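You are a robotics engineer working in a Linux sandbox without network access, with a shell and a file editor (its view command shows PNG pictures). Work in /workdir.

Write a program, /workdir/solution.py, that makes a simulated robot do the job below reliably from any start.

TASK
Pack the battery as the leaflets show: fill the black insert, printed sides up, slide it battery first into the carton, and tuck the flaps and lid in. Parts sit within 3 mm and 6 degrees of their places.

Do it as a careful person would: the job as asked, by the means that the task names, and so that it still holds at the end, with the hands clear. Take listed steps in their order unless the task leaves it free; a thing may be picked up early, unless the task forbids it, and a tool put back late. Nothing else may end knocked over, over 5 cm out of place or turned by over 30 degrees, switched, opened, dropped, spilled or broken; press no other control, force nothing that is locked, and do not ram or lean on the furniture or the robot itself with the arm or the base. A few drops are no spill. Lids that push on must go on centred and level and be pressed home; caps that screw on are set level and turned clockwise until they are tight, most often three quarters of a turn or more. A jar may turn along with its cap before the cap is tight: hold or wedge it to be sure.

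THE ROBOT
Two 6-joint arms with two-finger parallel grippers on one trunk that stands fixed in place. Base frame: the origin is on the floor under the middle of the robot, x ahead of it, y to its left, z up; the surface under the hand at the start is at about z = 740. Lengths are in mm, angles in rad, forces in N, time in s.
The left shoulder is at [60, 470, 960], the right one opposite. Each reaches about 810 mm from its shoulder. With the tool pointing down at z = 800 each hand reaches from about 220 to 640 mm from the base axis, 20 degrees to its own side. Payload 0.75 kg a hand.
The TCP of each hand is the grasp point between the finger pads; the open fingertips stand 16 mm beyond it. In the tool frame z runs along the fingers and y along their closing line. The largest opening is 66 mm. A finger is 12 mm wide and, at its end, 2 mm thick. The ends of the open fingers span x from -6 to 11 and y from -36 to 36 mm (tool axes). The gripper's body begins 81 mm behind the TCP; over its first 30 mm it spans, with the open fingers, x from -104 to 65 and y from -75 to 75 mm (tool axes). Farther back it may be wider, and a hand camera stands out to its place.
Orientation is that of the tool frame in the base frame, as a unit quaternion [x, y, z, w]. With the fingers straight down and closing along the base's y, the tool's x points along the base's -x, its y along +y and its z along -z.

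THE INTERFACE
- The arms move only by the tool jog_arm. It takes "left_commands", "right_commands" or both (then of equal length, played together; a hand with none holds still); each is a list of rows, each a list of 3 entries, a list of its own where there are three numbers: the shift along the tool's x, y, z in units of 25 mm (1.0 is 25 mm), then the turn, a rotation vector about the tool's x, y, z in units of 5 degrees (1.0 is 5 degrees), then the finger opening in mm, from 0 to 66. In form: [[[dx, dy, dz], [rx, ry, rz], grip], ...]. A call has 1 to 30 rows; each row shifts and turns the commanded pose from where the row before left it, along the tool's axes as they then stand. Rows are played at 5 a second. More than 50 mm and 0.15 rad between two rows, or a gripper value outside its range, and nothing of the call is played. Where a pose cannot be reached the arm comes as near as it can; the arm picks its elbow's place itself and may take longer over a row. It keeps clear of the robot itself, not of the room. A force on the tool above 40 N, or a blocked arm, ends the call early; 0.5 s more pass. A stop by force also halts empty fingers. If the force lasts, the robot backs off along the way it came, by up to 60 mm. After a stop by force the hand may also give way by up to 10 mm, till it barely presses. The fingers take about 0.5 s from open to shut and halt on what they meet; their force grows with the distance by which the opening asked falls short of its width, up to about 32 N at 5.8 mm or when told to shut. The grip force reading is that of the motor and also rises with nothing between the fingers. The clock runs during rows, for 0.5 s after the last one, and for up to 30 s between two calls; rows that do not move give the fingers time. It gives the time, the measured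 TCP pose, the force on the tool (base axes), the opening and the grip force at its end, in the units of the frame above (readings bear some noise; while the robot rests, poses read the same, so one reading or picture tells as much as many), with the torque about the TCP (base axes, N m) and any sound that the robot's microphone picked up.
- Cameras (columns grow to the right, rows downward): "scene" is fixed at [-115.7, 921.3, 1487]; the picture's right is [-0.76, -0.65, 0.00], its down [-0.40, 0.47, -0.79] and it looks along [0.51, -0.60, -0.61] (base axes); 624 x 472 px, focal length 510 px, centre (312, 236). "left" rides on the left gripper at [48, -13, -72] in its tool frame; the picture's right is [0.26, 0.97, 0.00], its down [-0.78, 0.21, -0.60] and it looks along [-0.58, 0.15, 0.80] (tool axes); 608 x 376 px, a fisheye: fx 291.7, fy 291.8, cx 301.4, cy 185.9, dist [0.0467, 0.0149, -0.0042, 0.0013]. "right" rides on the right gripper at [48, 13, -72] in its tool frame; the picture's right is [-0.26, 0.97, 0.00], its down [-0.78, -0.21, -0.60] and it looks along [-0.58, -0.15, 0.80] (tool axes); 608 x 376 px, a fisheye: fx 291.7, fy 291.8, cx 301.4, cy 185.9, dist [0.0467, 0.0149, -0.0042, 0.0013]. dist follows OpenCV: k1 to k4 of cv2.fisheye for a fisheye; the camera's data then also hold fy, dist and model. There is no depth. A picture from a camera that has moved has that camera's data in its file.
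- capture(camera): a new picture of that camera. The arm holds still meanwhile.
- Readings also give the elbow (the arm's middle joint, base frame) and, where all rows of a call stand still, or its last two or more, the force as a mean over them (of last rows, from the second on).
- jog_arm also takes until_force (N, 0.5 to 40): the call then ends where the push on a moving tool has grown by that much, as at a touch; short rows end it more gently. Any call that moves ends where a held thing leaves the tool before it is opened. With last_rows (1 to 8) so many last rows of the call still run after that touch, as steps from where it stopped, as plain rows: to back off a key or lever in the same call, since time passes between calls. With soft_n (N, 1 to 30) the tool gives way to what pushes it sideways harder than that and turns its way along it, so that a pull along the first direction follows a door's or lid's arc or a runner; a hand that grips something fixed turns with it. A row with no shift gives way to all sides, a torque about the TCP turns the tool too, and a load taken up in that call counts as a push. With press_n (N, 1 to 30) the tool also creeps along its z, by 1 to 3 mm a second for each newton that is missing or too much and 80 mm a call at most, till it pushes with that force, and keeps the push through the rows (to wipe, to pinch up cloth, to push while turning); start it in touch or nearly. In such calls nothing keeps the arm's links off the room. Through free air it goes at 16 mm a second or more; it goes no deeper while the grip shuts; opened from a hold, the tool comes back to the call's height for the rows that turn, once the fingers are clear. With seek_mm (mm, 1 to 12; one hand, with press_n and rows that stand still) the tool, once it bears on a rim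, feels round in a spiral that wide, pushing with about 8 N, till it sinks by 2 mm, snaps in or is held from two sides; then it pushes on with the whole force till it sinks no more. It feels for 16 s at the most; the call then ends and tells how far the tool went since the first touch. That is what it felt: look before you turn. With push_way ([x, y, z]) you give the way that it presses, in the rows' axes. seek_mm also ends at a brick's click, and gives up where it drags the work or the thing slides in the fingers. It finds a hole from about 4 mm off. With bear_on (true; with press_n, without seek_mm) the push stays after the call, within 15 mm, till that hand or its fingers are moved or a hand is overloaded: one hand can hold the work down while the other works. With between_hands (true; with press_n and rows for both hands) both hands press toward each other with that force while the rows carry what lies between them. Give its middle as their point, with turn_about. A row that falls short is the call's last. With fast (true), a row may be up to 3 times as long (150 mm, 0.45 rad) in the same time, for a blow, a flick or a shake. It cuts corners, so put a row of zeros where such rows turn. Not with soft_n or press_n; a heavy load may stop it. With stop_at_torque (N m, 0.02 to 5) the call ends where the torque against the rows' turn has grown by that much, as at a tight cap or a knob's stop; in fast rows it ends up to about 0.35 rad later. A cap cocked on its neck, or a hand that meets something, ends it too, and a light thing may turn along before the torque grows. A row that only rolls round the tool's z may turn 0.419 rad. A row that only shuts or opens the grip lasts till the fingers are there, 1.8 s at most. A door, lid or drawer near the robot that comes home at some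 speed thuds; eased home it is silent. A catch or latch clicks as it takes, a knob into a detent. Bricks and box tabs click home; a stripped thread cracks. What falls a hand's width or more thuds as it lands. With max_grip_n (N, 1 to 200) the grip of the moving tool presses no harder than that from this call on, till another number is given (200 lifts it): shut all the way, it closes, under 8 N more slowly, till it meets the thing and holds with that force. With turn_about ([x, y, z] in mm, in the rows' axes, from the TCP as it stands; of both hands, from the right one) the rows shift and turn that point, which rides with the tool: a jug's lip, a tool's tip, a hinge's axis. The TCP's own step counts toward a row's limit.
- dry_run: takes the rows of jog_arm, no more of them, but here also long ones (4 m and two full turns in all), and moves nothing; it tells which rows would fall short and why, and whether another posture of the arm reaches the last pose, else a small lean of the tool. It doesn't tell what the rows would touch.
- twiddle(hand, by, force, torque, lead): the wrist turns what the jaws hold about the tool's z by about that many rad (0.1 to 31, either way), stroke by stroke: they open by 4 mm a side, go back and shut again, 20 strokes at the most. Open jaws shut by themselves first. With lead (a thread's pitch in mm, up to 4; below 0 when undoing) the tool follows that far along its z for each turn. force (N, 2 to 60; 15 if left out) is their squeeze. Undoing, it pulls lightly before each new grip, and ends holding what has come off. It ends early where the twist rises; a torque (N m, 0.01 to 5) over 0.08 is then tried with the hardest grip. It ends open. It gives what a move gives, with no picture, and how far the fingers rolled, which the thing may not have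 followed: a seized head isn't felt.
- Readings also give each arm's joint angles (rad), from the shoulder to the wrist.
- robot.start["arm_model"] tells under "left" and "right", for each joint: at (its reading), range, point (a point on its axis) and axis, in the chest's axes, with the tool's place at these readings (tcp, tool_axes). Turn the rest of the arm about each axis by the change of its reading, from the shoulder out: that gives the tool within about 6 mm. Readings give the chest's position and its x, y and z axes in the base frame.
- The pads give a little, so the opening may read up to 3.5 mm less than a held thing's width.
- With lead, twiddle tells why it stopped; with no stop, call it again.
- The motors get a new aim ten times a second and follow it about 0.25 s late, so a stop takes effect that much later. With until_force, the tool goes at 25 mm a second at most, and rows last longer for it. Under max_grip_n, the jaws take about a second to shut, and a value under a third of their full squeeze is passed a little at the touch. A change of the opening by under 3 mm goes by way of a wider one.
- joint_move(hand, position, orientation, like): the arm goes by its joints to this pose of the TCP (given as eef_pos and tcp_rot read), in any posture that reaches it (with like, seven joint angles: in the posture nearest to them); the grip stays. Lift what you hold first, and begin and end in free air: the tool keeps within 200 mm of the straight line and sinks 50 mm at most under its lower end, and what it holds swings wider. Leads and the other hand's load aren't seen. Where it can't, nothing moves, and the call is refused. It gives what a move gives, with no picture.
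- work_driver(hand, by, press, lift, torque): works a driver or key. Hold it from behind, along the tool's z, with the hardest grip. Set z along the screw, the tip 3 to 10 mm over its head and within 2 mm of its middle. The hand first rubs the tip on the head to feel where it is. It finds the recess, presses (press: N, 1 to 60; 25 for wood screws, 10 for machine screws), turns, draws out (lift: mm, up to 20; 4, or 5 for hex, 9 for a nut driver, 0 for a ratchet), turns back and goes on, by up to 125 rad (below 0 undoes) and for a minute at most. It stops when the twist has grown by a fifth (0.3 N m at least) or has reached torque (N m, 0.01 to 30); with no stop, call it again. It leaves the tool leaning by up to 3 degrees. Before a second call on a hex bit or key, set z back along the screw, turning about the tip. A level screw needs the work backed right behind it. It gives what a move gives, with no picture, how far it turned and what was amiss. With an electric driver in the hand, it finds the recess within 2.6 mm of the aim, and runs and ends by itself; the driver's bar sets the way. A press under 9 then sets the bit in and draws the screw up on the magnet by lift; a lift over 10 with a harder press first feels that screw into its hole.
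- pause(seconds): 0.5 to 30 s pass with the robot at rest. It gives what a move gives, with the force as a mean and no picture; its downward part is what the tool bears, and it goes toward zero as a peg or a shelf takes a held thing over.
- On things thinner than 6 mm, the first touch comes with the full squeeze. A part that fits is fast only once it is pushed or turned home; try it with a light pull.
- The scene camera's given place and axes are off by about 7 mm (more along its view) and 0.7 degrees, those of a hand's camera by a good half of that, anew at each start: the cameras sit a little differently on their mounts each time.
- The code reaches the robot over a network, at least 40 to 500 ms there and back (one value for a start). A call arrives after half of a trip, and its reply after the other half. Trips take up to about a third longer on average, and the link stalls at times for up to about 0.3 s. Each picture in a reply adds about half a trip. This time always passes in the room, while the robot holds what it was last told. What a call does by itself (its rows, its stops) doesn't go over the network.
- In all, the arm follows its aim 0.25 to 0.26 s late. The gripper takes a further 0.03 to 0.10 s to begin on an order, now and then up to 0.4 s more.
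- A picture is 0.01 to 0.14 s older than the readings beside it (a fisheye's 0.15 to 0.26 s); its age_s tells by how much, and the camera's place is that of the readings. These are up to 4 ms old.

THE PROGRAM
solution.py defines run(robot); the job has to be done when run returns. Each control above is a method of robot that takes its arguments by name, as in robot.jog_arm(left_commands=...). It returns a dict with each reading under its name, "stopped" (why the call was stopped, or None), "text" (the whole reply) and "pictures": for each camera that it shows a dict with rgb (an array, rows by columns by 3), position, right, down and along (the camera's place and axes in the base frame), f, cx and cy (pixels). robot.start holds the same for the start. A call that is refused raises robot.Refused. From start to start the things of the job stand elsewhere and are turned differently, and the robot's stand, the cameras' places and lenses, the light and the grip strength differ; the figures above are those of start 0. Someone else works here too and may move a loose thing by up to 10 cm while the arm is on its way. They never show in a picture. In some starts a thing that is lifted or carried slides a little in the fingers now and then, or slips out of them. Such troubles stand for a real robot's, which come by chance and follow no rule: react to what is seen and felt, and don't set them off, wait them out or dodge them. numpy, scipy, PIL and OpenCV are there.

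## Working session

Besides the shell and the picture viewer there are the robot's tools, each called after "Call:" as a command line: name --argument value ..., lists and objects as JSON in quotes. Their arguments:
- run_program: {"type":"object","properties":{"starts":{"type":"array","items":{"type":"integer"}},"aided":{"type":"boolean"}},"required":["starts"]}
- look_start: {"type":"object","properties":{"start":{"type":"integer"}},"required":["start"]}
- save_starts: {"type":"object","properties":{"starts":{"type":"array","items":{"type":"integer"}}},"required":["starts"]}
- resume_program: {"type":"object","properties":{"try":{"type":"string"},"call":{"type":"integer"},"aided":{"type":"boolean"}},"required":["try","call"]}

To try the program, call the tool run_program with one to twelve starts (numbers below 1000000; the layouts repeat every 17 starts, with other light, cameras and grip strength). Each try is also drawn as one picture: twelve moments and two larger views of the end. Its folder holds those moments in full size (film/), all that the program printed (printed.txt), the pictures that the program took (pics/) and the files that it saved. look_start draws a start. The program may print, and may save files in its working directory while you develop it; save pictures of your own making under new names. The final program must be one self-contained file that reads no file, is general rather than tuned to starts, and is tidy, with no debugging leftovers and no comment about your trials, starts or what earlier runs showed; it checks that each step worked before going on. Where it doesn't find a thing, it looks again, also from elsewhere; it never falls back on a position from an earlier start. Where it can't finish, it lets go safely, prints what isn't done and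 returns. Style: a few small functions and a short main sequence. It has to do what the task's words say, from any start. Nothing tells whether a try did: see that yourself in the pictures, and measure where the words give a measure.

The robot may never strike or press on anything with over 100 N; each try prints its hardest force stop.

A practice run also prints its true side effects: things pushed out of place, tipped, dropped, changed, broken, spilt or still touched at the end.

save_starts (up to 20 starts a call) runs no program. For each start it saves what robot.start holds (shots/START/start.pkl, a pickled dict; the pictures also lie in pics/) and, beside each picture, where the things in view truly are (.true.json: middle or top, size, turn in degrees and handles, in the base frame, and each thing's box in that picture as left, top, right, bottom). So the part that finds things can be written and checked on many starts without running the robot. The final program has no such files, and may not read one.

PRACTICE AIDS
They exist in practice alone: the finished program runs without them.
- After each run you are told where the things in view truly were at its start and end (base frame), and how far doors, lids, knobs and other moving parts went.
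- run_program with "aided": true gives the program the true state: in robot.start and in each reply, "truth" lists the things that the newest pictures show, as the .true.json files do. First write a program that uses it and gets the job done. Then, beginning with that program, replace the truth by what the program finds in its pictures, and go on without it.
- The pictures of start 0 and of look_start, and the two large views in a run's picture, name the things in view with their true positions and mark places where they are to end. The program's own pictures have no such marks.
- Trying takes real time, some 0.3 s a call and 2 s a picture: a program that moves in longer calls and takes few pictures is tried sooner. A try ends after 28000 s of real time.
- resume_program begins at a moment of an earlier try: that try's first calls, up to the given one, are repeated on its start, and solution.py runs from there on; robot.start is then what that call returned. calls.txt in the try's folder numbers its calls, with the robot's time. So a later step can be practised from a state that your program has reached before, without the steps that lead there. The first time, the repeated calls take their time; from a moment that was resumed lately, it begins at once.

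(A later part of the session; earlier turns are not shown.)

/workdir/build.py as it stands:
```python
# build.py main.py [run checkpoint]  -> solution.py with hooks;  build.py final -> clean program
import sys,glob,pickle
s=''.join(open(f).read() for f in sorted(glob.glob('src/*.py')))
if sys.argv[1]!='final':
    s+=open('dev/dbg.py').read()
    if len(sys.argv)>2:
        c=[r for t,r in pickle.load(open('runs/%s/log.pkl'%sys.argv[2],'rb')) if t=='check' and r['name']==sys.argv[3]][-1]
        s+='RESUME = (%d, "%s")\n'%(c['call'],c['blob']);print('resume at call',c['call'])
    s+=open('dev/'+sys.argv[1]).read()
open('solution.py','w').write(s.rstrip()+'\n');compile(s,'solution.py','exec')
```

```bash
cd /workdir && cat src/d_vision.py src/e_grips.py
```

```text
# ---------------------------------------------------------------- seeing

class View:
    """A picture of a hand's camera, with the parts that the fingers hide."""

    def __init__(self, arm, picture):
        self.arm, self.lens = arm, picture
        self.rgb = cv2.GaussianBlur(picture["rgb"].astype(np.float32), (0, 0), .7)
        self.layers = np.dstack([self.rgb, tones(self.rgb)[..., 1]]).astype(np.float32)
        self.light = cv2.GaussianBlur(255 * (picture["rgb"] / 255) ** 2.2, (0, 0), .7).astype(np.float32)
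        self.clear = np.zeros(self.rgb.shape[:2], np.uint8)
        self.clear[4:-4, 4:-4] = 1

    @property
    def pose(self):
        return self.arm.pose @ self.arm.camera

    def pixels(self, T, points):
        """Where points show that are given in a frame T, which is given in the camera's."""
        points, lens = apply(T, points), self.lens
        out = np.hypot(points[..., 0], points[..., 1]) + 1e-9
        angle = np.arctan2(out, points[..., 2])
        bent = angle * np.polyval([*lens["dist"][::-1], 1], angle**2)
        return points[..., :2] * (bent / out)[..., None] * [lens["f"], lens["fy"]] + [lens["cx"], lens["cy"]]

    def hide(self, T, corners):
        points = np.array([a + share * (b - a) for a in corners for b in corners for share in (0, .25, .5)])
        hull = cv2.convexHull(self.pixels(T, points).astype(np.int32))
        cv2.fillConvexPoly(self.clear, hull, 0)
        cv2.polylines(self.clear, [hull], True, 0, 7)

    def sample(self, image, pixels):
        pixels = pixels.astype(np.float32)
        return cv2.remap(image, pixels[..., 0], pixels[..., 1], cv2.INTER_LINEAR)

    def colours(self, frame, points):
        """The colours at points that are given in a frame."""
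        return self.sample(self.rgb, self.pixels(inv(self.pose) @ frame, points))

    def feel_edges(self, T, edges, radius):
        """Search across each edge point: gives its pixel, its normal, the way to the edge, and whether it shows."""
        points, along, contrast, facing = np.split(edges, [3, 6, 10], axis=1)
        at = self.pixels(T, points)
        normal = (self.pixels(T, points + .1 * along) - at)[:, ::-1] * [-1, 1]
        normal /= norm(normal, axis=1, keepdims=True)
        steps = np.arange(-radius - 1, radius + 1.1, .5)
        line = at[:, None] + steps[:, None] * normal[:, None]
        clear = self.sample(self.clear, line)
        layers, light = (np.gradient(self.sample(image, line), .5, axis=1) * clear[..., None] for image in (self.layers, self.light))
        slope, fine = (layers * contrast[:, None]).sum(2), (light * contrast[:, None, :3]).sum(2)
        by_hue = contrast[:, 3] > 0
        slope[by_hue] += (layers[by_hue] @ BRIGHTER / 2).clip(0)
        fine[by_hue] = norm(layers[by_hue, :, :3], axis=2)
        best = (np.minimum(slope, .3 + .1 * slope) * (1 - .4 * (steps / radius)**2)).argmax(1)
        way, peak = steps[best], slope[np.arange(len(at)), best]
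        for _ in range(3):
            weight = fine.clip(0)**2 * np.exp(-(steps - way[:, None])**2 / 3) + 1e-9
            way = weight @ steps / weight.sum(1)
        glare = self.sample(self.rgb, line).min((1, 2)) > 245
        shows = (((inv(T)[:3, 3] - points) * facing).sum(1) > 0) & (clear[:, len(steps) // 2] > 0) & ~glare
        return at, normal, np.where(peak > .06, way, 99), shows

    def descend(self, T, edges, doubt, radius, twist):
        """Fit a pose to the edges within so many pixels: gives the motion to it and how well that is known."""
        for radius in [*np.geomspace(radius, 2, 6).round(), 2]:
            at, normal, way, shows = self.feel_edges(T @ motion(twist), edges, radius)
            slopes = np.array([((self.pixels(T @ motion(twist + step), edges[:, :3]) - at) * normal).sum(1) * 100
                               for step in np.eye(6) / 100]).T
            step = np.zeros(6)
            for spread in np.geomspace(radius / 2, max(radius / 6, .6), 6):
                weight = shows / (1 + ((way - slopes @ step) / spread)**2)**2 / max(1, spread)**2
                known = slopes.T @ (slopes * weight[:, None])
                step = np.linalg.solve(known + inv(doubt), slopes.T @ (weight * way) - inv(doubt) @ twist)
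            twist = twist + step
        return twist, known

    def align(self, T, edges, doubt, reach, least, start=np.zeros(6)):
        """The best fit from a start and from `reach` mm around it, a near one first: its agreement, its motion, and what it tells."""
        fits, expected = [], min(least, self.feel_edges(T @ motion(start), edges, 2)[3].sum())
        for x, y, share in ((0, 0, .1), (0, 0, 1), (0, 0, .4), (1, 0, .7), (-1, 0, .7), (0, 1, .7), (0, -1, .7)):
            radius = 2 + share * reach * 290 / norm(T[:3, 3])
            twist, known = self.descend(T, edges, doubt, radius, start + [x * reach, y * reach, 0, 0, 0, 0])
            fits.append((self.agreement(T @ motion(twist), edges, max(expected, least / 2)) - norm((twist - start)[:3]) / 80, twist, known))
            if fits[-1][0] > .9:
                break
        _, twist, known = max(fits, key=lambda fit: fit[0])
        return self.agreement(T @ motion(twist), edges, least), twist, known

    def agreement(self, T, edges, least=1):
        """The share of the edge points in view, so many at the least, that the picture bears out along and across."""
        near = max(1, 160 / norm(T[:3, 3]))
        *_, way, shows = self.feel_edges(T, edges, round(2 * near))
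        met, along = shows & (abs(way) < 1.3 * near), abs(edges[:, 3]) > .7
        return min(met.sum() / max(shows.sum(), least), *[(met[some].sum() + 8) / (shows[some].sum() + 8) for some in (along, ~along)])

    def share(self, T, shape, margin=0):
        """How much of a thing's top, and of a margin around it, is in clear view."""
        top = (grid(3, 1 / 6) + [0, 0, 1]) * (shape.size + [2 * margin, 2 * margin, 0])
        return self.sample(self.clear, self.pixels(T, top)).mean()

    def candidates(self, shape, middle, reach, count=6):
        """The poses within reach of a place at which the picture, seen from above, is most like the shape's drawing."""
        scale = max(shape.size) / 32
        half = int(max(np.hypot(box[1], box[3]) for box, _ in shape.drawing) / scale) + 2
        span, yaws = int(reach / scale), np.arange(0, 360, 6)
        pixels = self.pixels(inv(self.pose) @ pose(*middle + [0, 0, shape.size[2]]), grid(half + span, scale))
        image, clear = tones(self.sample(self.rgb, pixels)), self.sample(self.clear, pixels)[..., None]
        scores = np.array([likeness(image, clear, shape, apply(pose(yaw=-yaw), grid(half, scale))) for yaw in yaws])
        found = []
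        while scores.max() > .4 and len(found) < count:
            turn, row, column = np.unravel_index(scores.argmax(), scores.shape)
            found.append(pose(*middle + grid(span, scale)[row, column], yaw=yaws[turn]))
            scores[abs((yaws - yaws[turn] + 180) % 360 - 180) < 120, max(row - 8, 0):row + 9, max(column - 8, 0):column + 9] = 0
        return found


def grid(half, scale):
    steps = np.arange(-half, half + 1) * scale
    return np.dstack([*np.meshgrid(steps, steps), np.zeros((len(steps), len(steps)))])


def tones(rgb):
    """Brightness and two hues, of which a shadow changes only the first."""
    return np.log(np.add(rgb, 15) / 115) @ np.array([[1 / 3, -1.5, 1], [1 / 3, 3, 0], [1 / 3, -1.5, -1]])


def likeness(image, clear, shape, points):
    """The correlation of a shape's drawing with an image at each place, over the image's clear parts."""
    def total(a, b):
        return fftconvolve(a.astype(np.float32), b[::-1, ::-1].astype(np.float32), "valid", axes=(0, 1))

    def spread(squares, sums):
        return (squares - sums**2 / count).sum(2).clip(0) + .002 * count[..., 0]

    paint, inside = np.zeros(points.shape), np.zeros((*points.shape[:2], 1))
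    for box, colour in shape.drawing:
        paint[within(points, box)], inside[within(points, box)] = tones(colour), 1
    image, count = image * clear, total(clear, inside).clip(0) + 1
    seen, drawn = total(image, inside), total(clear, paint)
    shared = (total(image, paint) - seen * drawn / count).sum(2) * np.sqrt(count[..., 0] / inside.sum())
    return shared / np.sqrt(spread(total(image**2, inside), seen) * spread(total(clear, paint**2), drawn))


LEVEL = np.diag([15, 15, .5, .15, .15, 8]) ** 2     # the doubt about a thing that lies flat at a known height
ASTRAY = np.diag([15, 15, 8, 8, 8, 8]) ** 2         # about one that fell or was moved
TIPPED = np.diag([5, 2, 2, .4, 4, 1.5]) ** 2        # and about the insert as it hangs out of the carton


class Thing:
    """A thing of the job. Its `home` is where it last lay flat, a part's `seat` its place in the insert."""

    def __init__(self, shape, place, seat=None):
        self.shape, self.pose, self.home, self.seat = shape, place, place, seat
        self.doubt, self.lost, self.seated, self.grips_tried = LEVEL, False, False, []

    def correct(self, change):
        self.pose = self.pose @ motion(change)


class Belief:
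    """A Kalman filter over the arms' joint offsets and the poses of the things that lie still."""

    def __init__(self, arms):
        """At first the hands may be turned by some degrees from their readings, but shifted by little."""
        self.members, self.doubt = [], np.zeros((0, 0))
        for arm in arms:
            usual = shoulder(arm.side) @ pose(420, 0, -150)
            shift = jacobian(arm.side, joints(arm.side, usual), usual @ TCP)[:3]
            self.forget(arm, inv(np.eye(6) / .05**2 + shift.T @ shift / 5**2))

    def rows(self, member):
        return np.eye(len(self.doubt))[6 * self.members.index(member):][:6]

    def forget(self, member, doubt):
        if member not in self.members:
            self.members.append(member)
            self.doubt = np.pad(self.doubt, (0, 6))
        rows = self.rows(member)
        others = np.eye(len(self.doubt)) - rows.T @ rows
        self.doubt = others @ self.doubt @ others + rows.T @ doubt @ rows

    def age(self, arm):
        """The offsets hold less well the farther the arm has gone since its last picture."""
        rows = self.rows(arm)
        self.doubt += rows.T @ rows * (.0007**2 + .0001**2 * arm.travel)
        arm.travel = 0

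    def link(self, arm, thing):
        """How the thing's pose, as the arm's camera sees it, hangs on the filter's state."""
        return self.rows(thing) - jacobian(arm.side, arm.q + arm.offsets, thing.pose) @ self.rows(arm)

    def spread(self, arm, place):
        """The doubt that the arm's offsets cast on a pose that its camera sees."""
        slopes = jacobian(arm.side, arm.q + arm.offsets, place) @ self.rows(arm)
        return slopes @ self.doubt @ slopes.T

    def take_in(self, view, thing, twist, known, sure):
        """Correct the arm and the things by a fit. One far from what was expected counts only if it is sure."""
        for moved in (False, True):
            link = self.link(view.arm, thing)
            noise = inv(known + 1e-4 * np.eye(6)) + np.diag([.1, .1, .15, .08, .08, .05])**2
            weight = inv(link @ self.doubt @ link.T + noise)
            if moved or twist @ weight @ twist < 25:
                break
            if not sure:
                return False
            self.forget(thing, thing.doubt)
        gain = self.doubt @ link.T @ weight
        self.doubt = self.doubt - gain @ link @ self.doubt
        for member, change in zip(self.members, (gain @ twist).reshape(-1, 6)):
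            member.correct(change)
        return True


# ---------------------------------------------------------------- choosing an arm and a grip

TABLE, PEDESTALS, FIXTURE = 740, 760.5, 770.5       # the heights at which things lie
PLATFORM = 188, 844                                 # the front and top of the robot's own stand, with a margin
LEAFLETS = 72, .36                                  # how near behind the rest's middle they may stand, and their slope
HAND = np.array([(x, y * side, z) for side in (1, -1) for x, y, z in (
    (-21, 75, 81), (28, 75, 81), (-65, 30, 70), (-45, 30, 70), (60, 25, 97), (118, 25, 111), (-21, 65, 41))])
FINGERTIP = np.vstack([[(-4.8, 0, -.5), (4.8, 0, .3), (-4.8, 3, -.7)], np.linspace((-4.8, 1.6, -.7), (-10.3, 13.2, 27), 19),
                       np.linspace((4.8, 3, .3), (14.4, 3.4, 27), 7)])
AT_EASE = 15                                        # the most that easy reach counts for
Grip = namedtuple("Grip", "hand awkwardness width opening force")


def grips(middle, pitches, shifts, width, openings, force, awkwardness=0):
    """Grips across the y of a pose, with the hand turned round, set off along the thing, leaning or less open."""
    return [Grip(middle @ pose(yaw=turn) @ pose(shift, 0, 4.8 * abs(np.sin(np.radians(pitch))), pitch=pitch),
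                 awkwardness + abs(pitch - 6) * (.25 if pitch >= 0 else .4) + .2 * abs(shift) + (shift < 0) + 3 * (opening < openings[0]),
                 width, opening, force) for turn in (0, 180) for shift in shifts for pitch in pitches for opening in openings]


LEANS = (-20, -10, 0, 10, 20, 27, 33, 38)
GRIPS = {STRIP: grips(pose(z=-1.8), LEANS, (0, 12, -12), 26, (40, 32), 10) + grips(pose(z=-1.8, yaw=90), LEANS, (0,), 48, (62, 54), 10, 22),
         BOOKLET: grips(pose(z=-1, yaw=90), LEANS, (0, 12, 24, -24), 56, (66, 61), 10),
         BATTERY: grips(pose(z=-.5), LEANS[1:5], (0, 20, -20), 37, (51, 43), 15),
         INSERT: grips(pose(12.3, 0, 9.2, yaw=90), LEANS[:5], (0, 10, -10), 16.6, (26,), 200)}
FULL_GRIPS = grips(pose(12.3, 0, 9.2, yaw=90), (0, 5, 10), (0,), 16.6, (26,), 200)
TAIL_GRIPS = grips(pose(86.5, 0, 9.2, yaw=90), (0, 5, 10, 20), (0,), 14.1, (24,), 200)
RUBS = grips(pose(yaw=90), (0, 10, 20), (0,), 0, (0,), 0) + grips(pose(), (0, 10, 20), (0,), 0, (0,), 0)
CIRCLES = [pose(z=-4)] + [pose(7 * np.cos(turn), 7 * np.sin(turn), -4) for turn in np.arange(25) * np.pi / 3]
CONTENTS = [(STRIP, pose(10, 30, 20.5), pose(50, 17.5, 4.2)), (STRIP, pose(10, -30, 20.5), pose(50, -17.5, 4.2)),
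            (BOOKLET, pose(100, 0, 20.5), pose(50, 0, 7.2)), (BATTERY, pose(-90, 0, 20.5), pose(-40.2, 0, 7.1))]


def fingertips(width, opening):
    """The points that the fingertips pass between two widths."""
    return np.vstack([(FINGERTIP + [0, gap / 2, 0]) * [1, side, 1] for gap in np.linspace(width, opening, 4) for side in (1, -1)])


def ease(arm, hand, rest):
    """How well an arm reaches a pose and the air over it; at -inf it doesn't."""
    x, _, z = apply(hand, HAND).T
    behind = apply(inv(rest.pose) @ hand, HAND)[:, 1]
    room = np.min([np.maximum(x - PLATFORM[0], z - PLATFORM[1]), z - PEDESTALS - 8,
                   LEAFLETS[0] + LEAFLETS[1] * (z - TABLE) - behind + 5])
    slack = arm.slack(hand, up(hand, 35)) if room > 0 else 0
    return min(100 * slack, 8 + room, AT_EASE) if slack > .015 else -np.inf


def apart(a, b, gap):
    """Whether the outlines of two things leave a gap."""
    def box(thing):
        return thing.pose[:2, 3].tolist(), (thing.shape.size[:2] + float(gap)).tolist(), heading(thing.pose)
    return cv2.rotatedRectangleIntersection(box(a), box(b))[0] == cv2.INTERSECT_NONE
```

```bash
cd /workdir && cat src/f_cell.py
```

```text
# ---------------------------------------------------------------- finding, picking and placing

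LOOKOUTS = (390, 430), (480, 220), (320, 200), (300, -30), (450, 0), (300, 400), (470, 480), (380, 110)
VANTAGES = [pose(x, y, 940, pitch=32, yaw=90) for x in range(260, 560, 20) for y in range(-100, 560, 20)]
IN_HAND = np.diag([2.5, .4, 1.2, 1, 3, .5]) ** 2
IN_POCKET = np.diag([3, 3, 3, 5, 5, 3]) ** 2
SEATED = {STRIP: (1.85, 2), BOOKLET: (2.6, 1.6), BATTERY: (2.6, 3.6)}   # how far a part may seem off its seat, and a corner over it


class Cell:
    """The two arms and what is known of the things around them."""

    def __init__(self, robot):
        self.robot = robot
        self.left, self.right = Arm(robot, "left"), Arm(robot, "right")
        self.belief = Belief([self.left, self.right])
        self.carton = Thing(CARTON, pose(390, 430, FIXTURE))
        self.insert = Thing(INSERT, pose(300, 80, TABLE))
        self.rest = Thing(REST, pose(470, 100, TABLE))
        self.parts = []
        self.right.jump(pose(330, -430, 990))
        self.left.jump(pose(390, 430, 960, pitch=32, yaw=90))

    def look(self, arm):
        """Take a picture; open, empty fingers in it also tell where the camera sits on the hand."""
        view = View(arm, self.robot.capture(camera=arm.side)["pictures"][arm.side])
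        unsure = arm.camera_doubt[2, 2] ** .5
        if arm.load is None and arm.width > 30 and unsure > .12:
            twist, known = view.descend(inv(arm.camera), finger_edges(arm.width), arm.camera_doubt, 2 + 6 * unsure, np.zeros(6))
            if view.agreement(inv(arm.camera) @ motion(twist), finger_edges(arm.width)) > .7:
                arm.camera, arm.camera_doubt = inv(motion(twist)) @ arm.camera, inv(inv(arm.camera_doubt) + known)
        for hull in finger_hulls(arm.width):
            view.hide(inv(arm.camera), hull)
        self.belief.age(arm)
        return view

    def place(self, part):
        return self.insert.pose @ part.seat if part.seated else part.pose

    def lose(self, thing):
        """Note that a thing has to be found again."""
        thing.pose, thing.doubt, thing.lost, thing.seated = self.place(thing), ASTRAY, True, False

    def on_insert(self, place, margin=0):
        middle = (inv(self.insert.pose) @ place)[None, :3, 3]
        return INSERT.top(middle, margin)[0] > 0 and middle[0, 2] > -2

    def under_carton(self, place):
        middle = (inv(self.carton.pose) @ place)[None, :3, 3]
        return CARTON.top(middle)[0] > 0 and middle[0, 2] < -10

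    def clearance(self, points, *but):
        """How high points stand over the table and over the things on it."""
        gaps = [points[:, 2] - TABLE]
        for thing in (self.rest, self.insert, *self.parts):
            if thing in self.belief.members and not thing.lost and thing not in but:
                local = apply(inv(self.place(thing)), points)
                gaps.append(local[:, 2] - thing.shape.top(local))
        return np.min(gaps, axis=0)

    def edges(self, thing, place, marks=False):
        """The edges, or only the marks, that a thing shows at a place."""
        edges = thing.shape.marks if marks else thing.shape.on_black if self.on_insert(place) else thing.shape.edges
        if thing is not self.insert:
            return edges
        return edges[CARTON.top(apply(inv(self.carton.pose) @ place, edges[:, :3])) < 0]

    def track(self, view, thing, reach=5, start=np.zeros(6)):
        """Correct a thing's pose from a picture; tells whether the thing shows near where it was."""
        T, edges = inv(view.pose) @ thing.pose, self.edges(thing, thing.pose)
        fit, twist, known = view.align(T, edges, thing.doubt + self.belief.spread(view.arm, thing.pose), reach, 45, start)
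        return fit > .55 and self.belief.take_in(view, thing, twist, known, view.agreement(T @ motion(twist), edges, 65) > .8)

    def detect(self, view, thing):
        """Where a thing may lie in a picture, best first: how well it fits, how much of it shows, and its pose."""
        found, shape = [], thing.shape
        for place in [thing.pose] + view.candidates(shape, np.r_[view.pose[:2, 3], thing.pose[2, 3]], 170 + shape.size.max() / 2):
            T = inv(view.pose) @ place
            if len(self.edges(thing, place, True)) and not self.under_carton(place):
                fit, twist, _ = view.align(T, self.edges(thing, place), thing.doubt + self.belief.spread(view.arm, place),
                                           shape.size.max() / 14, 45)
                found.append(((fit + view.agreement(T @ motion(twist), self.edges(thing, place, True), 20)) / 2,
                              view.share(T @ motion(twist), shape), place @ motion(twist * (thing.doubt.diagonal() > 1))))
        return sorted(found, key=lambda entry: -entry[0])

    def adopt(self, view, thing, place):
        """Take a thing to be at a new place; a stray one that nearly lies flat on something is taken to do so."""
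        flat = level(place)
        gaps = self.clearance(apply(flat, grid(2, 1 / 5).reshape(-1, 3) * thing.shape.size), thing, *self.parts)
        if thing.lost and place[2, 2] > .998 and abs(gaps.min()) < 4 and gaps[12] < gaps.min() + 1:
            place, thing.doubt = up(flat, -gaps.min()), LEVEL
        thing.pose = place
        self.belief.forget(thing, thing.doubt)
        return self.track(view, thing, 12) and self.track(view, thing)

    def spot(self, view, thing, reach=8):
        """Track a thing, if need be from where a search of the picture finds it nearby."""
        if self.track(view, thing, reach):
            return True
        if view.share(inv(view.pose) @ thing.pose, thing.shape) > .3:
            for fit, _, place in self.detect(view, thing):
                off = between(thing.pose, place)
                if fit > .83 and norm(off[:3]) < 45 and norm(off[3:]) < 20 and self.track(view, thing, 8, off):
                    return self.track(view, thing)
        return False

    def sight(self, view, thing, reach=8):
        """Correct the pose of a thing that must be in view, near where it was."""
        if not self.spot(view, thing, reach):
            self.lose(thing)
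            raise Trouble("the %s is not where it was" % thing.shape.name)

    def search(self, thing, wanted=lambda place: True):
        """Look for a thing from above: where it was, where something like it shows, and all over; gives the last view."""
        arm, shape, was = self.left, thing.shape, thing.pose
        hints = [was] + [pose(x, y, was[2, 3], yaw=90) for x, y in sorted(LOOKOUTS, key=lambda spot: norm(spot - was[:2, 3]))]
        spots = [spot for spot in VANTAGES if arm.slack(spot) > .1]
        for turn in range(14):
            view = self.look(arm)
            for other in (self.carton, self.insert, self.rest):
                if other is not thing and other in self.belief.members and not other.lost:
                    self.spot(view, other, 10)
            found = [entry for entry in self.detect(view, thing) if entry[0] > .73 and wanted(entry[2])]
            for fit, share, place in sorted(found, key=lambda entry: norm((entry[2] - was)[:3, 3]) / 300 - entry[0]):
                if fit > .84 - .006 * turn and share > .8 and self.adopt(view, thing, place):
                    thing.lost = False
                    return view
                if turn % 3 != 2:
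                    hints.insert(0, place)
                    break
            hint = hints.pop(0) if hints else was
            best = max(spots, key=lambda spot: view.share(inv(spot @ arm.camera) @ hint, shape, 20) - norm((spot - hint)[:3, 3]) / 500)
            spots = [spot for spot in spots if norm((spot - best)[:3, 3]) > 30]
            self.travel(arm, best)
        raise Trouble("the %s was not found" % shape.name)

    def calibrate(self, arm):
        """Let an arm that has seen nothing yet look at the insert from two places."""
        spots = [pose(*self.insert.pose[:3, 3] + [0, -30, height], pitch=pitch, yaw=yaw)
                 for height, pitch, yaw in ((180, 32, -90), (110, 20, -50), (110, 32, -90), (140, 38, -110))]
        for spot in [spot for spot in spots if arm.slack(spot) > .05][:2]:
            self.travel(arm, spot)
            self.sight(self.look(arm), self.insert, 10)
        arm.calibrated = True

    def way_out(self, place, shape):
        """The shift that takes a load out from under the carton's open lid and away from the robot's stand."""
        points, at = apply(place, grid(4, 1 / 8).reshape(-1, 3) * shape.size), mouth(self.carton)
        x, y, z = apply(inv(at), points).T
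        back = (y + 45)[(abs(x) < 65) & (y < 20) & (z < -10)].max(initial=0)
        return pose(*[max(0, PLATFORM[0] + 4 - points[:, 0].min()), 0, 0] - back * at[:3, 1])

    def travel(self, arm, target, height=800):
        """Go to a pose through free air; the other arm makes room, and the hand turns where nothing is near."""
        other = self.right if arm is self.left else self.left
        if other.pose[2, 3] < 980:
            other.move(up(other.pose, max(0, 830 - other.pose[2, 3])), pose(330, 430 * SIDE[other.side], 990))
        start, turns = arm.pose, abs(arm.solve(target)[5] - arm.q[5]) > .6
        if arm.load:
            start = self.way_out(start @ arm.hold, arm.load.shape) @ start
        way = [up(T, max(0, (810 if turns else height) - T[2, 3])) for T in (start, target)]
        if turns:
            lane = [pose(np.clip(T[0, 3], 325, max(325, self.rest.pose[0, 3] - 45)) - T[0, 3]) @ T for T in way]
            way[1:1] = [T for T in lane if arm.slack(T) > 0]
        arm.move(start, *way, target, step=4 if arm.load is self.insert and self.parts[0].seated else 25)

    def choose(self, thing, ways, *goals):
        """The merit of the best way to take a thing and hold it at its goals, the arm, and the grip."""
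        best = -np.inf, None, None
        for way in sorted(ways, key=lambda way: way.awkwardness):
            if AT_EASE - way.awkwardness > best[0]:
                grip = self.fit_in(thing, way)
                for arm, cost in ((self.left, grip.awkwardness), (self.right, grip.awkwardness + 4)):
                    merit = min(ease(arm, place @ grip.hand, self.rest) for place in (self.place(thing), *goals)) - cost
                    best = max(best, (merit, arm, grip), key=lambda option: option[0])
        return best

    def reach(self, thing, ways, *goals):
        """The best arm, ready for work, and its grip."""
        merit, arm, grip = self.choose(thing, ways, *goals)
        if merit == -np.inf:
            self.lose(thing)
            raise Trouble("the %s is out of reach" % thing.shape.name)
        if not arm.calibrated:
            self.calibrate(arm)
        return arm, grip

    def fit_in(self, thing, grip):
        """A grip raised till the fingertips just bear on what is there; that and earlier tries count against it."""
        tips = apply(grip.hand, fingertips(grip.width + 3, grip.opening))
        raised = max(0, -1.2 - self.clearance(apply(self.place(thing), tips)).min())
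        misses = grip.force > 0 and tips[:, 2].min() + raised > thing.shape.size[2] - 2.2
        tries = sum(norm(between(grip.hand, hand)) < 14 for hand in thing.grips_tried)
        return grip._replace(hand=up(grip.hand, raised), awkwardness=np.inf if misses else grip.awkwardness + 6 * raised + 4 * tries)

    def grasp(self, thing, ways, goal):
        """Grip a thing so that it can be brought to its goal; gives the arm."""
        earlier = thing.grips_tried
        for height in (70, 25) if thing.doubt is LEVEL else (70, 60, 25):
            if height > 50:
                thing.grips_tried = earlier
                arm, grip = self.reach(thing, ways, goal)
                thing.grips_tried = [*earlier, grip.hand]
            arm.grip = 66
            self.travel(arm, up(thing.pose @ grip.hand, height), 800 if height > 50 else 0)
            view = self.look(arm)
            if thing.seat is not None and self.on_insert(thing.pose, 30):
                self.track(view, self.insert)
            self.sight(view, thing, height / 6)
        hand = thing.pose @ self.fit_in(thing, grip).hand
        arm.fingers(grip.opening)
        arm.move(hand @ pose(z=12), hand @ pose(z=4), step=8)
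        arm.settle(hand @ pose(z=4), .6)
        for _ in range(3):
            arm.move(hand, step=2, free=False)
            if (arm.pose - hand)[2, 3] < .7:
                break
        arm.fingers(grip.width - 6, grip.force, rows=6)
        arm.load, arm.hold = thing, inv(arm.pose) @ thing.pose
        arm.hold[1, 3] = inv(grip.hand)[1, 3]
        if thing.doubt is LEVEL:
            thing.home = thing.pose
        return arm

    def pick(self, thing, ways, goal):
        arm = self.grasp(thing, ways, goal)
        arm.move(up(arm.pose, 9), step=8)
        self.check_hold(arm, False)
        return arm

    def check_hold(self, arm, strict=True):
        """See how the hand holds its load; gives the view, with the load left out."""
        view, shape = self.look(arm), arm.load.shape
        if abs(arm.width - arm.grip - 4.5) > 3.5:
            raise Trouble("the %s is not held" % shape.name)
        slopes = np.array([between(arm.hold, motion(step) @ arm.hold) * 100 for step in np.eye(6) / 100]).T
        edges = self.edges(arm.load, arm.pose @ arm.hold) if shape is INSERT else shape.on_black
        fit, twist, _ = view.align(inv(arm.camera) @ arm.hold, edges, slopes @ IN_HAND @ slopes.T, 5, 36)
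        if fit > .65:
            arm.hold = arm.hold @ motion(twist)
        elif strict:
            raise Trouble("the %s has turned in the fingers" % shape.name)
        view.hide(inv(arm.camera) @ arm.hold, shape.corners)
        return view

    def release_pose(self, arm, place):
        """The hand's pose for letting go of its load at a place, with the fingertips clear of what is there."""
        hand, but = place @ inv(arm.hold), self.parts if arm.load is self.insert else []
        return up(hand, max(.5, 1.6 - self.clearance(apply(hand, fingertips(arm.width, arm.width + 5)), arm.load, *but).min()))

    def release(self, arm, place):
        arm.fingers(arm.width + 5)
        arm.load.pose, arm.load.doubt = place, LEVEL
        self.belief.forget(arm.load, LEVEL)
        arm.load = None
        arm.move(up(arm.pose, 25), step=8)
        arm.fingers(66)

    def put_down(self, arm, place):
        """Set the load down at a free place."""
        arm.load.home = place
        self.travel(arm, up(place, 10) @ inv(arm.hold), 790)
        self.check_hold(arm, False)
        arm.move(self.release_pose(arm, place), step=4, free=False)
        self.release(arm, place)

    def pushes(self, part, shift):
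        """The ways to set the shut fingertips beside a part so that they can push it by a shift, clear of all else."""
        size, way, ways = part.shape.size, np.r_[shift / norm(shift), 0], []
        back = -way @ part.pose[:3, :2]
        rim = apply(part.pose, [*back / abs(2 * back / size[:2]).max(), size[2]])
        for grip in RUBS:
            hand = pose(*rim - 9 * way, yaw=heading(part.pose)) @ grip.hand
            gaps = [self.clearance(apply(hand, fingertips(0, 0)) + far * way, part).min() for far in np.arange(0, norm(shift) + 14, 3)]
            lower = gaps[0] + 1 if gaps[0] < min(gaps) + .3 else min(gaps) - .7
            if min(gaps) > 1.6:
                ways.append(grip._replace(hand=inv(part.pose) @ up(hand, -min(lower, size[2] + 1))))
        return ways

    def stroke(self, part, shifts, ways=()):
        """Set the shut fingertips on a part, or beside it, and take them through shifts of the base frame; gives a last view."""
        upright = inv(self.place(part)) @ level(self.place(part))
        arm, grip = self.reach(part, ways or [way._replace(hand=upright @ way.hand) for way in RUBS])
        arm.grip = 66
        self.travel(arm, up(self.place(part) @ grip.hand, 35))
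        self.sight(self.look(arm), self.insert if part.seated else part)
        hand = self.place(part) @ grip.hand
        arm.fingers(0)
        arm.move(up(hand, 8), step=8)
        arm.move(*[shift @ hand for shift in shifts], step=4, free=False)
        arm.move(up(arm.pose, 35), step=8)
        arm.fingers(66)
        return self.look(arm)

    def let_go(self):
        """Put back what a hand still holds, note where a fallen thing may lie, and draw the hands back."""
        for arm in (self.left, self.right):
            thing = arm.load
            inside = thing and depth(self.carton, arm.pose @ arm.hold) > 0
            if thing and not inside and arm.holds():
                with suppress(Trouble):
                    self.put_down(arm, thing.home)
            if arm.load:
                place, arm.load = arm.pose @ arm.hold, None
                thing.pose = place if inside else pose(*place[:2, 3], TABLE + 8, yaw=heading(place))
                arm.fingers(arm.width + 5)
            if thing:
                self.lose(thing)
            if arm.pose[2, 3] < 870:
                with suppress(Trouble):
                    arm.move(arm.pose @ pose(z=20), free=False)
                arm.jump(up(arm.pose, 880 - arm.pose[2, 3]))
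                arm.fingers(66)
```

```bash
cd /workdir && cat src/g_job.py src/h_main.py
```

```text
# ---------------------------------------------------------------- filling the insert

def survey(cell):
    """Find the carton, the insert, the parts rest and the parts on it."""
    cell.search(cell.carton)
    cell.search(cell.insert)
    cell.search(cell.rest, lambda place: heading(place) < 0)
    cell.parts = [Thing(shape, cell.rest.pose @ stand, seat) for shape, stand, seat in CONTENTS]
    for part in cell.parts:
        find_part(cell, part)


def find_part(cell, part):
    twins = [other for other in cell.parts if other is not part and other.shape is part.shape and not other.lost]
    view = cell.search(part, lambda place: all(norm((place - cell.place(twin))[:2, 3]) > 7 for twin in twins))
    part.seated = cell.on_insert(part.pose) and lies_in_pocket(cell, view, part)


def lies_in_pocket(cell, view, part):
    cell.sight(view, cell.insert, 5)
    fit, twist, _ = view.align(inv(view.pose) @ cell.insert.pose @ part.seat, part.shape.on_black, IN_POCKET, 5, 36)
    risen = (apply(motion(twist), part.shape.corners) - part.shape.corners)[:, 2].max()
    return fit > .7 and abs(twist[5]) < 5 and np.less([abs(twist[:2]).max(), risen], SEATED[part.shape]).all()


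def check_seats(cell, view, parts):
    """Make sure that these parts lie in their pockets."""
    strays = [part for part in parts if not lies_in_pocket(cell, view, part)]
    for part in strays:
        cell.lose(part)
    if strays:
        raise Trouble("the %s does not lie in its pocket" % strays[0].shape.name)


def find_strays(cell):
    """Find what has fallen or been moved; a booklet that may cover a stray strip pack goes back on the rest."""
    *strips, booklet, battery = cell.parts
    if cell.insert.lost:
        cell.search(cell.insert)
        for part in cell.parts:
            if cell.on_insert(cell.place(part), 20) and depth(cell.carton, cell.insert.pose) < 0:
                cell.lose(part)
    for part in (battery, booklet):
        if part.lost:
            find_part(cell, part)
    if booklet.seated:
        return
    if cell.on_insert(booklet.pose, 20) and not all(strip.seated for strip in strips):
        stand = cell.rest.pose @ CONTENTS[2][1]
        cell.put_down(take(cell, booklet, stand), stand)
    for strip in strips:
        if strip.lost:
            find_part(cell, strip)


def merit(cell, parts, things, shift):
    """How well parts could be put into their pockets, and the insert into the carton, if some things were shifted."""
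    places = [thing.pose for thing in things]
    for thing in things:
        thing.pose = shift @ thing.pose
    merits = [cell.choose(part, GRIPS[part.shape], cell.insert.pose @ part.seat)[0] for part in parts]
    merits.append(cell.choose(cell.insert, FULL_GRIPS, entry(cell.carton, 0), entry(cell.carton, 90))[0])
    for thing, place in zip(things, places):
        thing.pose = place
    return np.maximum(merits, -60).sum()


def set_out_insert(cell, parts):
    """Bring the insert to where it is out of the way of these parts and their pockets are within easy reach, unless it lies well."""
    def worth(place):
        return merit(cell, parts, [insert, *riders], place @ inv(was))

    def handling(place):
        return cell.choose(insert, GRIPS[INSERT], place)[0]

    insert, was, riders = cell.insert, cell.insert.pose, [part for part in parts if cell.on_insert(part.pose)]
    places = [cell.rest.pose @ pose(along, -aside) for aside in (190, 150, 120) for along in range(-150, 101, 50)]
    places = [pose(*place[:2, 3], TABLE, yaw=heading(place)) for place in places if apart(Thing(INSERT, place), cell.carton, 80)
              and all(part in riders or apart(Thing(INSERT, place), part, 5) for part in parts)]
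    best = max(places, default=insert.home, key=lambda place: worth(place) + handling(place))
    lies_well = (worth(was) > worth(best) - (20 if insert.grips_tried else 8)
                 and abs(heading(was) + 90) < 30 and insert.doubt is LEVEL and apart(insert, cell.carton, 45))
    if not lies_well and handling(best) > -np.inf:
        arm = cell.pick(insert, GRIPS[INSERT], best)
        cell.put_down(arm, best)
        for part in riders:
            part.pose = best @ inv(was) @ part.pose
        cell.sight(cell.look(arm), insert)


def nudge(cell, part):
    """Move a part into its pocket, if that is near, or down from what it leans on, or to where the fingers get round it."""
    def room(shift):
        under = cell.clearance(apply(pose(*shift) @ part.pose, grid(3, 1 / 6).reshape(-1, 3) * part.shape.size), part)
        return merit(cell, [part], [part], pose(*shift)) + 20 * min(under.min(), 0)

    seat, downhill = cell.insert.pose @ part.seat, part.pose[:2, 2]
    if norm((seat - part.pose)[:2, 3]) < 30 and norm(between(seat, part.pose)[3:]) < 30:
        shifts = [(seat - part.pose)[:2, 3]]
    elif norm(downhill) > .2:
        shifts = [20 * downhill / norm(downhill)]
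    else:
        shifts = sorted([far * side for far in (28, -28, 12, -12) for side in part.pose[:2, :2].T], key=room, reverse=True)
    by_edge = [shift for shift in shifts if cell.choose(part, cell.pushes(part, shift))[0] > -np.inf]
    shift = (by_edge + shifts)[0]
    way = shift / norm(shift)
    if by_edge:
        cell.stroke(part, [pose(), pose(*shift + 12 * way)], cell.pushes(part, shift))
    elif part.shape is BOOKLET and cell.on_insert(part.pose):
        cell.stroke(part, CIRCLES)
    else:
        cell.stroke(part, 2 * [pose(*far * way, rise - far * way @ downhill) for far, rise in ((-4, 5), (-4, -3), (14, -3), (14, 5))])
    part.pose = pose(*shift) @ level(part.pose)
    cell.lose(part)
    raise Trouble("the %s had to be nudged" % part.shape.name)


def take(cell, part, goal):
    """Pick a part up to bring it to a goal, unless it leans steeply or is hemmed in; gives the arm."""
    if part.pose[2, 2] < .92 or cell.choose(part, GRIPS[part.shape], goal)[0] == -np.inf:
        nudge(cell, part)
    return cell.pick(part, GRIPS[part.shape], goal)


def fill(cell, part):
    """Put a part into its pocket."""
    def over_pocket(height=0):
        return up(cell.release_pose(arm, insert.pose @ part.seat), height)

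    insert = cell.insert
    arm = take(cell, part, insert.pose @ part.seat)
    cell.travel(arm, over_pocket(25) @ pose(-18), 780)
    cell.sight(cell.check_hold(arm), insert)
    arm.move(over_pocket(8))
    cell.track(cell.check_hold(arm), insert)
    if part.shape is BATTERY:
        arm.settle(over_pocket(8))
    arm.move(over_pocket(), step=5)
    arm.settle(over_pocket())
    cell.release(arm, insert.pose @ part.seat)
    part.seated = True
    check_seats(cell, cell.look(arm), [twin for twin in cell.parts if twin.shape is part.shape and twin.seated])


def rub_in(cell, strips, booklet):
    """Rub the booklet round, so that strip packs that have jumped under it slip back and let it lie flat."""
    check_seats(cell, cell.stroke(booklet, CIRCLES), [booklet])
    for strip in strips:
        strip.lost, strip.seated = False, True


# ---------------------------------------------------------------- loading the carton

def mouth(carton):
    """The frame of the carton's mouth: on its lower edge, with y into the carton."""
    return carton.pose @ pose(0, 99, 0, yaw=180)


def entry(carton, deep, lift=2.6):
    """The insert's pose when its battery end is so deep in the carton."""
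    return mouth(carton) @ pose(0, deep - 93.5, lift, yaw=-90)


def depth(carton, place):
    """How deep the battery end of an insert is in the carton's mouth; below zero it is outside."""
    aside, deep, height = apply(inv(mouth(carton)) @ place, [-93.5, 0, 0])
    return deep if abs(aside) < 20 and height > -6 else -99


def fingertip(x, y, z, pitch=20):
    """The pose of the shut hand, its camera toward the carton, with the leading corner of its tip at a point."""
    return pose(x, y, z, pitch=pitch, yaw=-90) @ pose(4.8)


def sight_carton(cell, hand):
    """Look at the carton's mouth from a hand pose in the mouth's frame."""
    cell.travel(cell.left, mouth(cell.carton) @ hand, 805)
    view = cell.look(cell.left)
    cell.sight(view, cell.carton, 12)
    return view


def slide_in(cell, arm, goal):
    """Slide the held insert to a depth; where it catches, draw back and try higher and lower."""
    for higher in (0, 1.5, -1.3, 2.7):
        if higher:
            arm.move(entry(cell.carton, reached - 6, 2.4 + higher) @ inv(arm.hold), step=4, free=False)
        arm.move(entry(cell.carton, goal, 2.4 + higher) @ inv(arm.hold), step=4, free=False)
        reached = depth(cell.carton, arm.pose @ arm.hold)
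        if reached > goal - 7:
            return reached
    if reached < 15:
        arm.move(entry(cell.carton, -25) @ inv(arm.hold), step=4, free=False)
    raise Trouble("the insert catches in the carton's mouth")


def bring_to_mouth(cell):
    """Carry the full insert by its middle rib and line it up before the carton; gives the arm."""
    for hand in (pose(0, 20, 100, pitch=25, yaw=-90), pose(20, 0, 50, pitch=10, yaw=-90)):
        sight_carton(cell, hand)
    arm = cell.pick(cell.insert, FULL_GRIPS, entry(cell.carton, 90))
    cell.travel(arm, entry(cell.carton, -45, 6) @ inv(arm.hold), 785)
    for goal, lift in ((-12, 4), (-3, 2.6), (-3, 2.6)):
        cell.track(cell.check_hold(arm), cell.carton)
        arm.move(entry(cell.carton, goal, lift) @ inv(arm.hold), step=4)
    arm.settle(entry(cell.carton, -3) @ inv(arm.hold), .8)
    return arm


def slide(cell, arm, *goals):
    """Slide the held insert to these depths and let go of it."""
    for goal in goals:
        reached = slide_in(cell, arm, goal)
    arm.move(arm.pose, free=False)
    cell.release(arm, entry(cell.carton, reached, 1))


def take_tail(cell):
    """Grip the half inserted insert by its tail, which may have sunk, and level it; gives the arm."""
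    if cell.insert.doubt is LEVEL:
        cell.belief.forget(cell.insert, TIPPED)
        cell.insert.doubt = TIPPED
    arm = cell.grasp(cell.insert, TAIL_GRIPS, entry(cell.carton, 160))
    arm.move(entry(cell.carton, depth(cell.carton, cell.insert.pose)) @ inv(arm.hold), step=3, free=False)
    cell.track(cell.check_hold(arm, False), cell.carton)
    return arm


def fill_insert(cell):
    """Put in the parts that are not yet in their pockets; of the strip packs, one that lies in the other's way goes first."""
    *strips, booklet, battery = cell.parts
    strips.sort(key=lambda strip: (not cell.on_insert(strip.pose), -round(strip.pose[2, 3] / 8)))
    loose = [part for part in (*strips, booklet, battery) if not part.seated]
    if loose:
        set_out_insert(cell, loose)
    if booklet.seated and strips[0].lost:
        rub_in(cell, strips, booklet)
    for part in loose:
        if not part.seated:
            fill(cell, part)


def load_carton(cell):
    """Do what is still to do till the full insert is so far in that it can't tip the carton."""
    if depth(cell.carton, cell.insert.pose) > 115:
        return
    find_strays(cell)
    if depth(cell.carton, cell.insert.pose) < 0:
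        fill_insert(cell)
        slide(cell, bring_to_mouth(cell), 11, 45, 97)
    slide(cell, take_tail(cell), 160)


def push_home(cell):
    """Push the insert in with the shut fingertips. Each stroke starts low and rises, to lift the insert where it catches."""
    def pusher(y, rise=0):
        return mouth(cell.carton) @ fingertip(0, y, np.interp(y, [-110, -50], [-1, 6]) + rise, np.interp(y, [-110, -15], [15, 35]))

    arm = cell.left
    arm.grip = 0
    cell.travel(arm, pusher(depth(cell.carton, cell.insert.pose) - 210), 810)
    for _ in range(10):
        reached = (inv(mouth(cell.carton)) @ arm.pose @ pose(-4.8))[1, 3]
        if reached > 1.5:
            return arm.move(pusher(-15, 3), pusher(-25, 35))
        arm.move(pusher(reached - 5, 4), pusher(reached - 5), pusher(min(reached + 38, 10), 4), step=6, free=False)
    raise Trouble("the insert does not go all the way in")


# ---------------------------------------------------------------- shutting the carton

def sight_mouth(cell):
    cell.left.grip = 0
    return sight_carton(cell, fingertip(0, -25, 80, 22))


def open_flaps(cell):
    """The sides whose flaps still stand out over the mat."""
    view = sight_mouth(cell)
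    beside = np.array([[(side * (54 + out / 4), -out, z) for out in (8, 10, 12) for z in (9, 11, 13)] for side in (1, -1)])
    green = np.median(tones(view.colours(mouth(cell.carton), beside))[..., 1], axis=1)
    return [side for side, tone in zip((1, -1), green) if tone < .9]


def fold_flaps(cell):
    """Sweep each side flap round into the mouth."""
    arm = cell.left
    arm.grip = 0
    for side in (1, -1):
        sight_carton(cell, fingertip(side * 72, 0, 46, 22))
        at = mouth(cell.carton)
        arm.move(at @ fingertip(side * 72, -8, 8), step=6)
        arm.move(*[at @ fingertip(side * x, y, 8) for x, y in ((58, -9), (50, -8), (44, -5), (43, 0), (43, 3))], step=5, free=False)
        arm.move(at @ fingertip(side * 36, -20, 10), at @ fingertip(side * 30, -20, 35), step=8)
    if open_flaps(cell):
        raise Trouble("a side flap still stands open")


def white_band(cell):
    """From where to where along the carton the white lid and its tongue show from above."""
    view = sight_mouth(cell)
    ys = np.arange(-24, 16, .25)
    points = np.array([[(x, y, 19) for x in range(8, 44, 3)] for y in ys])
    white = np.median(view.colours(mouth(cell.carton), points).min(2), axis=1)
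    band = ys[white > .6 * white.max()]
    return band.min(), band.max()


def tuck_lid(cell):
    """Bend the tongue over with one leaning finger, then raise the lid from below and press it shut."""
    arm, finger = cell.left, pose(roll=38) @ pose(0, 29, 0)
    arm.grip = 58
    sight_carton(cell, pose(0, -40, 35) @ finger)
    at = mouth(cell.carton)
    arm.move(at @ pose(0, -40, -8) @ finger, step=8)
    for stroke in (((-26, -7), (-25, 0), (-23, 7), (-19, 13), (-14, 15), (-11, 13), (-9, 11)),
                   ((-27, 14), (-27, -5)),
                   ((-14, -4), (-13, 1), (-11.5, 5), (-9.5, 7.5), (-7.5, 9), (-5, 10), (7, 10))):
        arm.move(*[at @ pose(0, y, z) @ finger for y, z in stroke], step=4, free=False)
    arm.move(at @ pose(0, -18, 10) @ finger, at @ pose(0, -22, 35) @ finger, step=8)
    outer, inner = white_band(cell)
    if outer < -8 or inner > 2.5:
        raise Trouble("the lid is not tucked in")
# ---------------------------------------------------------------- the job

def persist(cell, step, tries):
    """Do a step; after a trouble, let go and try again."""
    for tries_left in reversed(range(tries)):
        try:
            if cell.carton.lost:
                cell.search(cell.carton)
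            return step(cell)
        except (Trouble, cell.robot.Refused) as trouble:
            cell.let_go()
            if not tries_left:
                raise Trouble("%s (%s)" % (step.__name__.replace("_", " "), trouble))
            print("Trying again:", trouble)


def run(robot):
    cell = Cell(robot)
    try:
        for step, tries in ((survey, 2), (load_carton, 20), (push_home, 3), (fold_flaps, 4), (tuck_lid, 5)):
            persist(cell, step, tries)
        cell.travel(cell.left, pose(330, 430, 990))
        print("The battery is packed.")
    except (Trouble, robot.Refused) as trouble:
        print("Not done:", trouble)
```

```bash
cd /workdir && cp -r src src_v7 && python3 build.py z2.py
```

```text
(no output)
```

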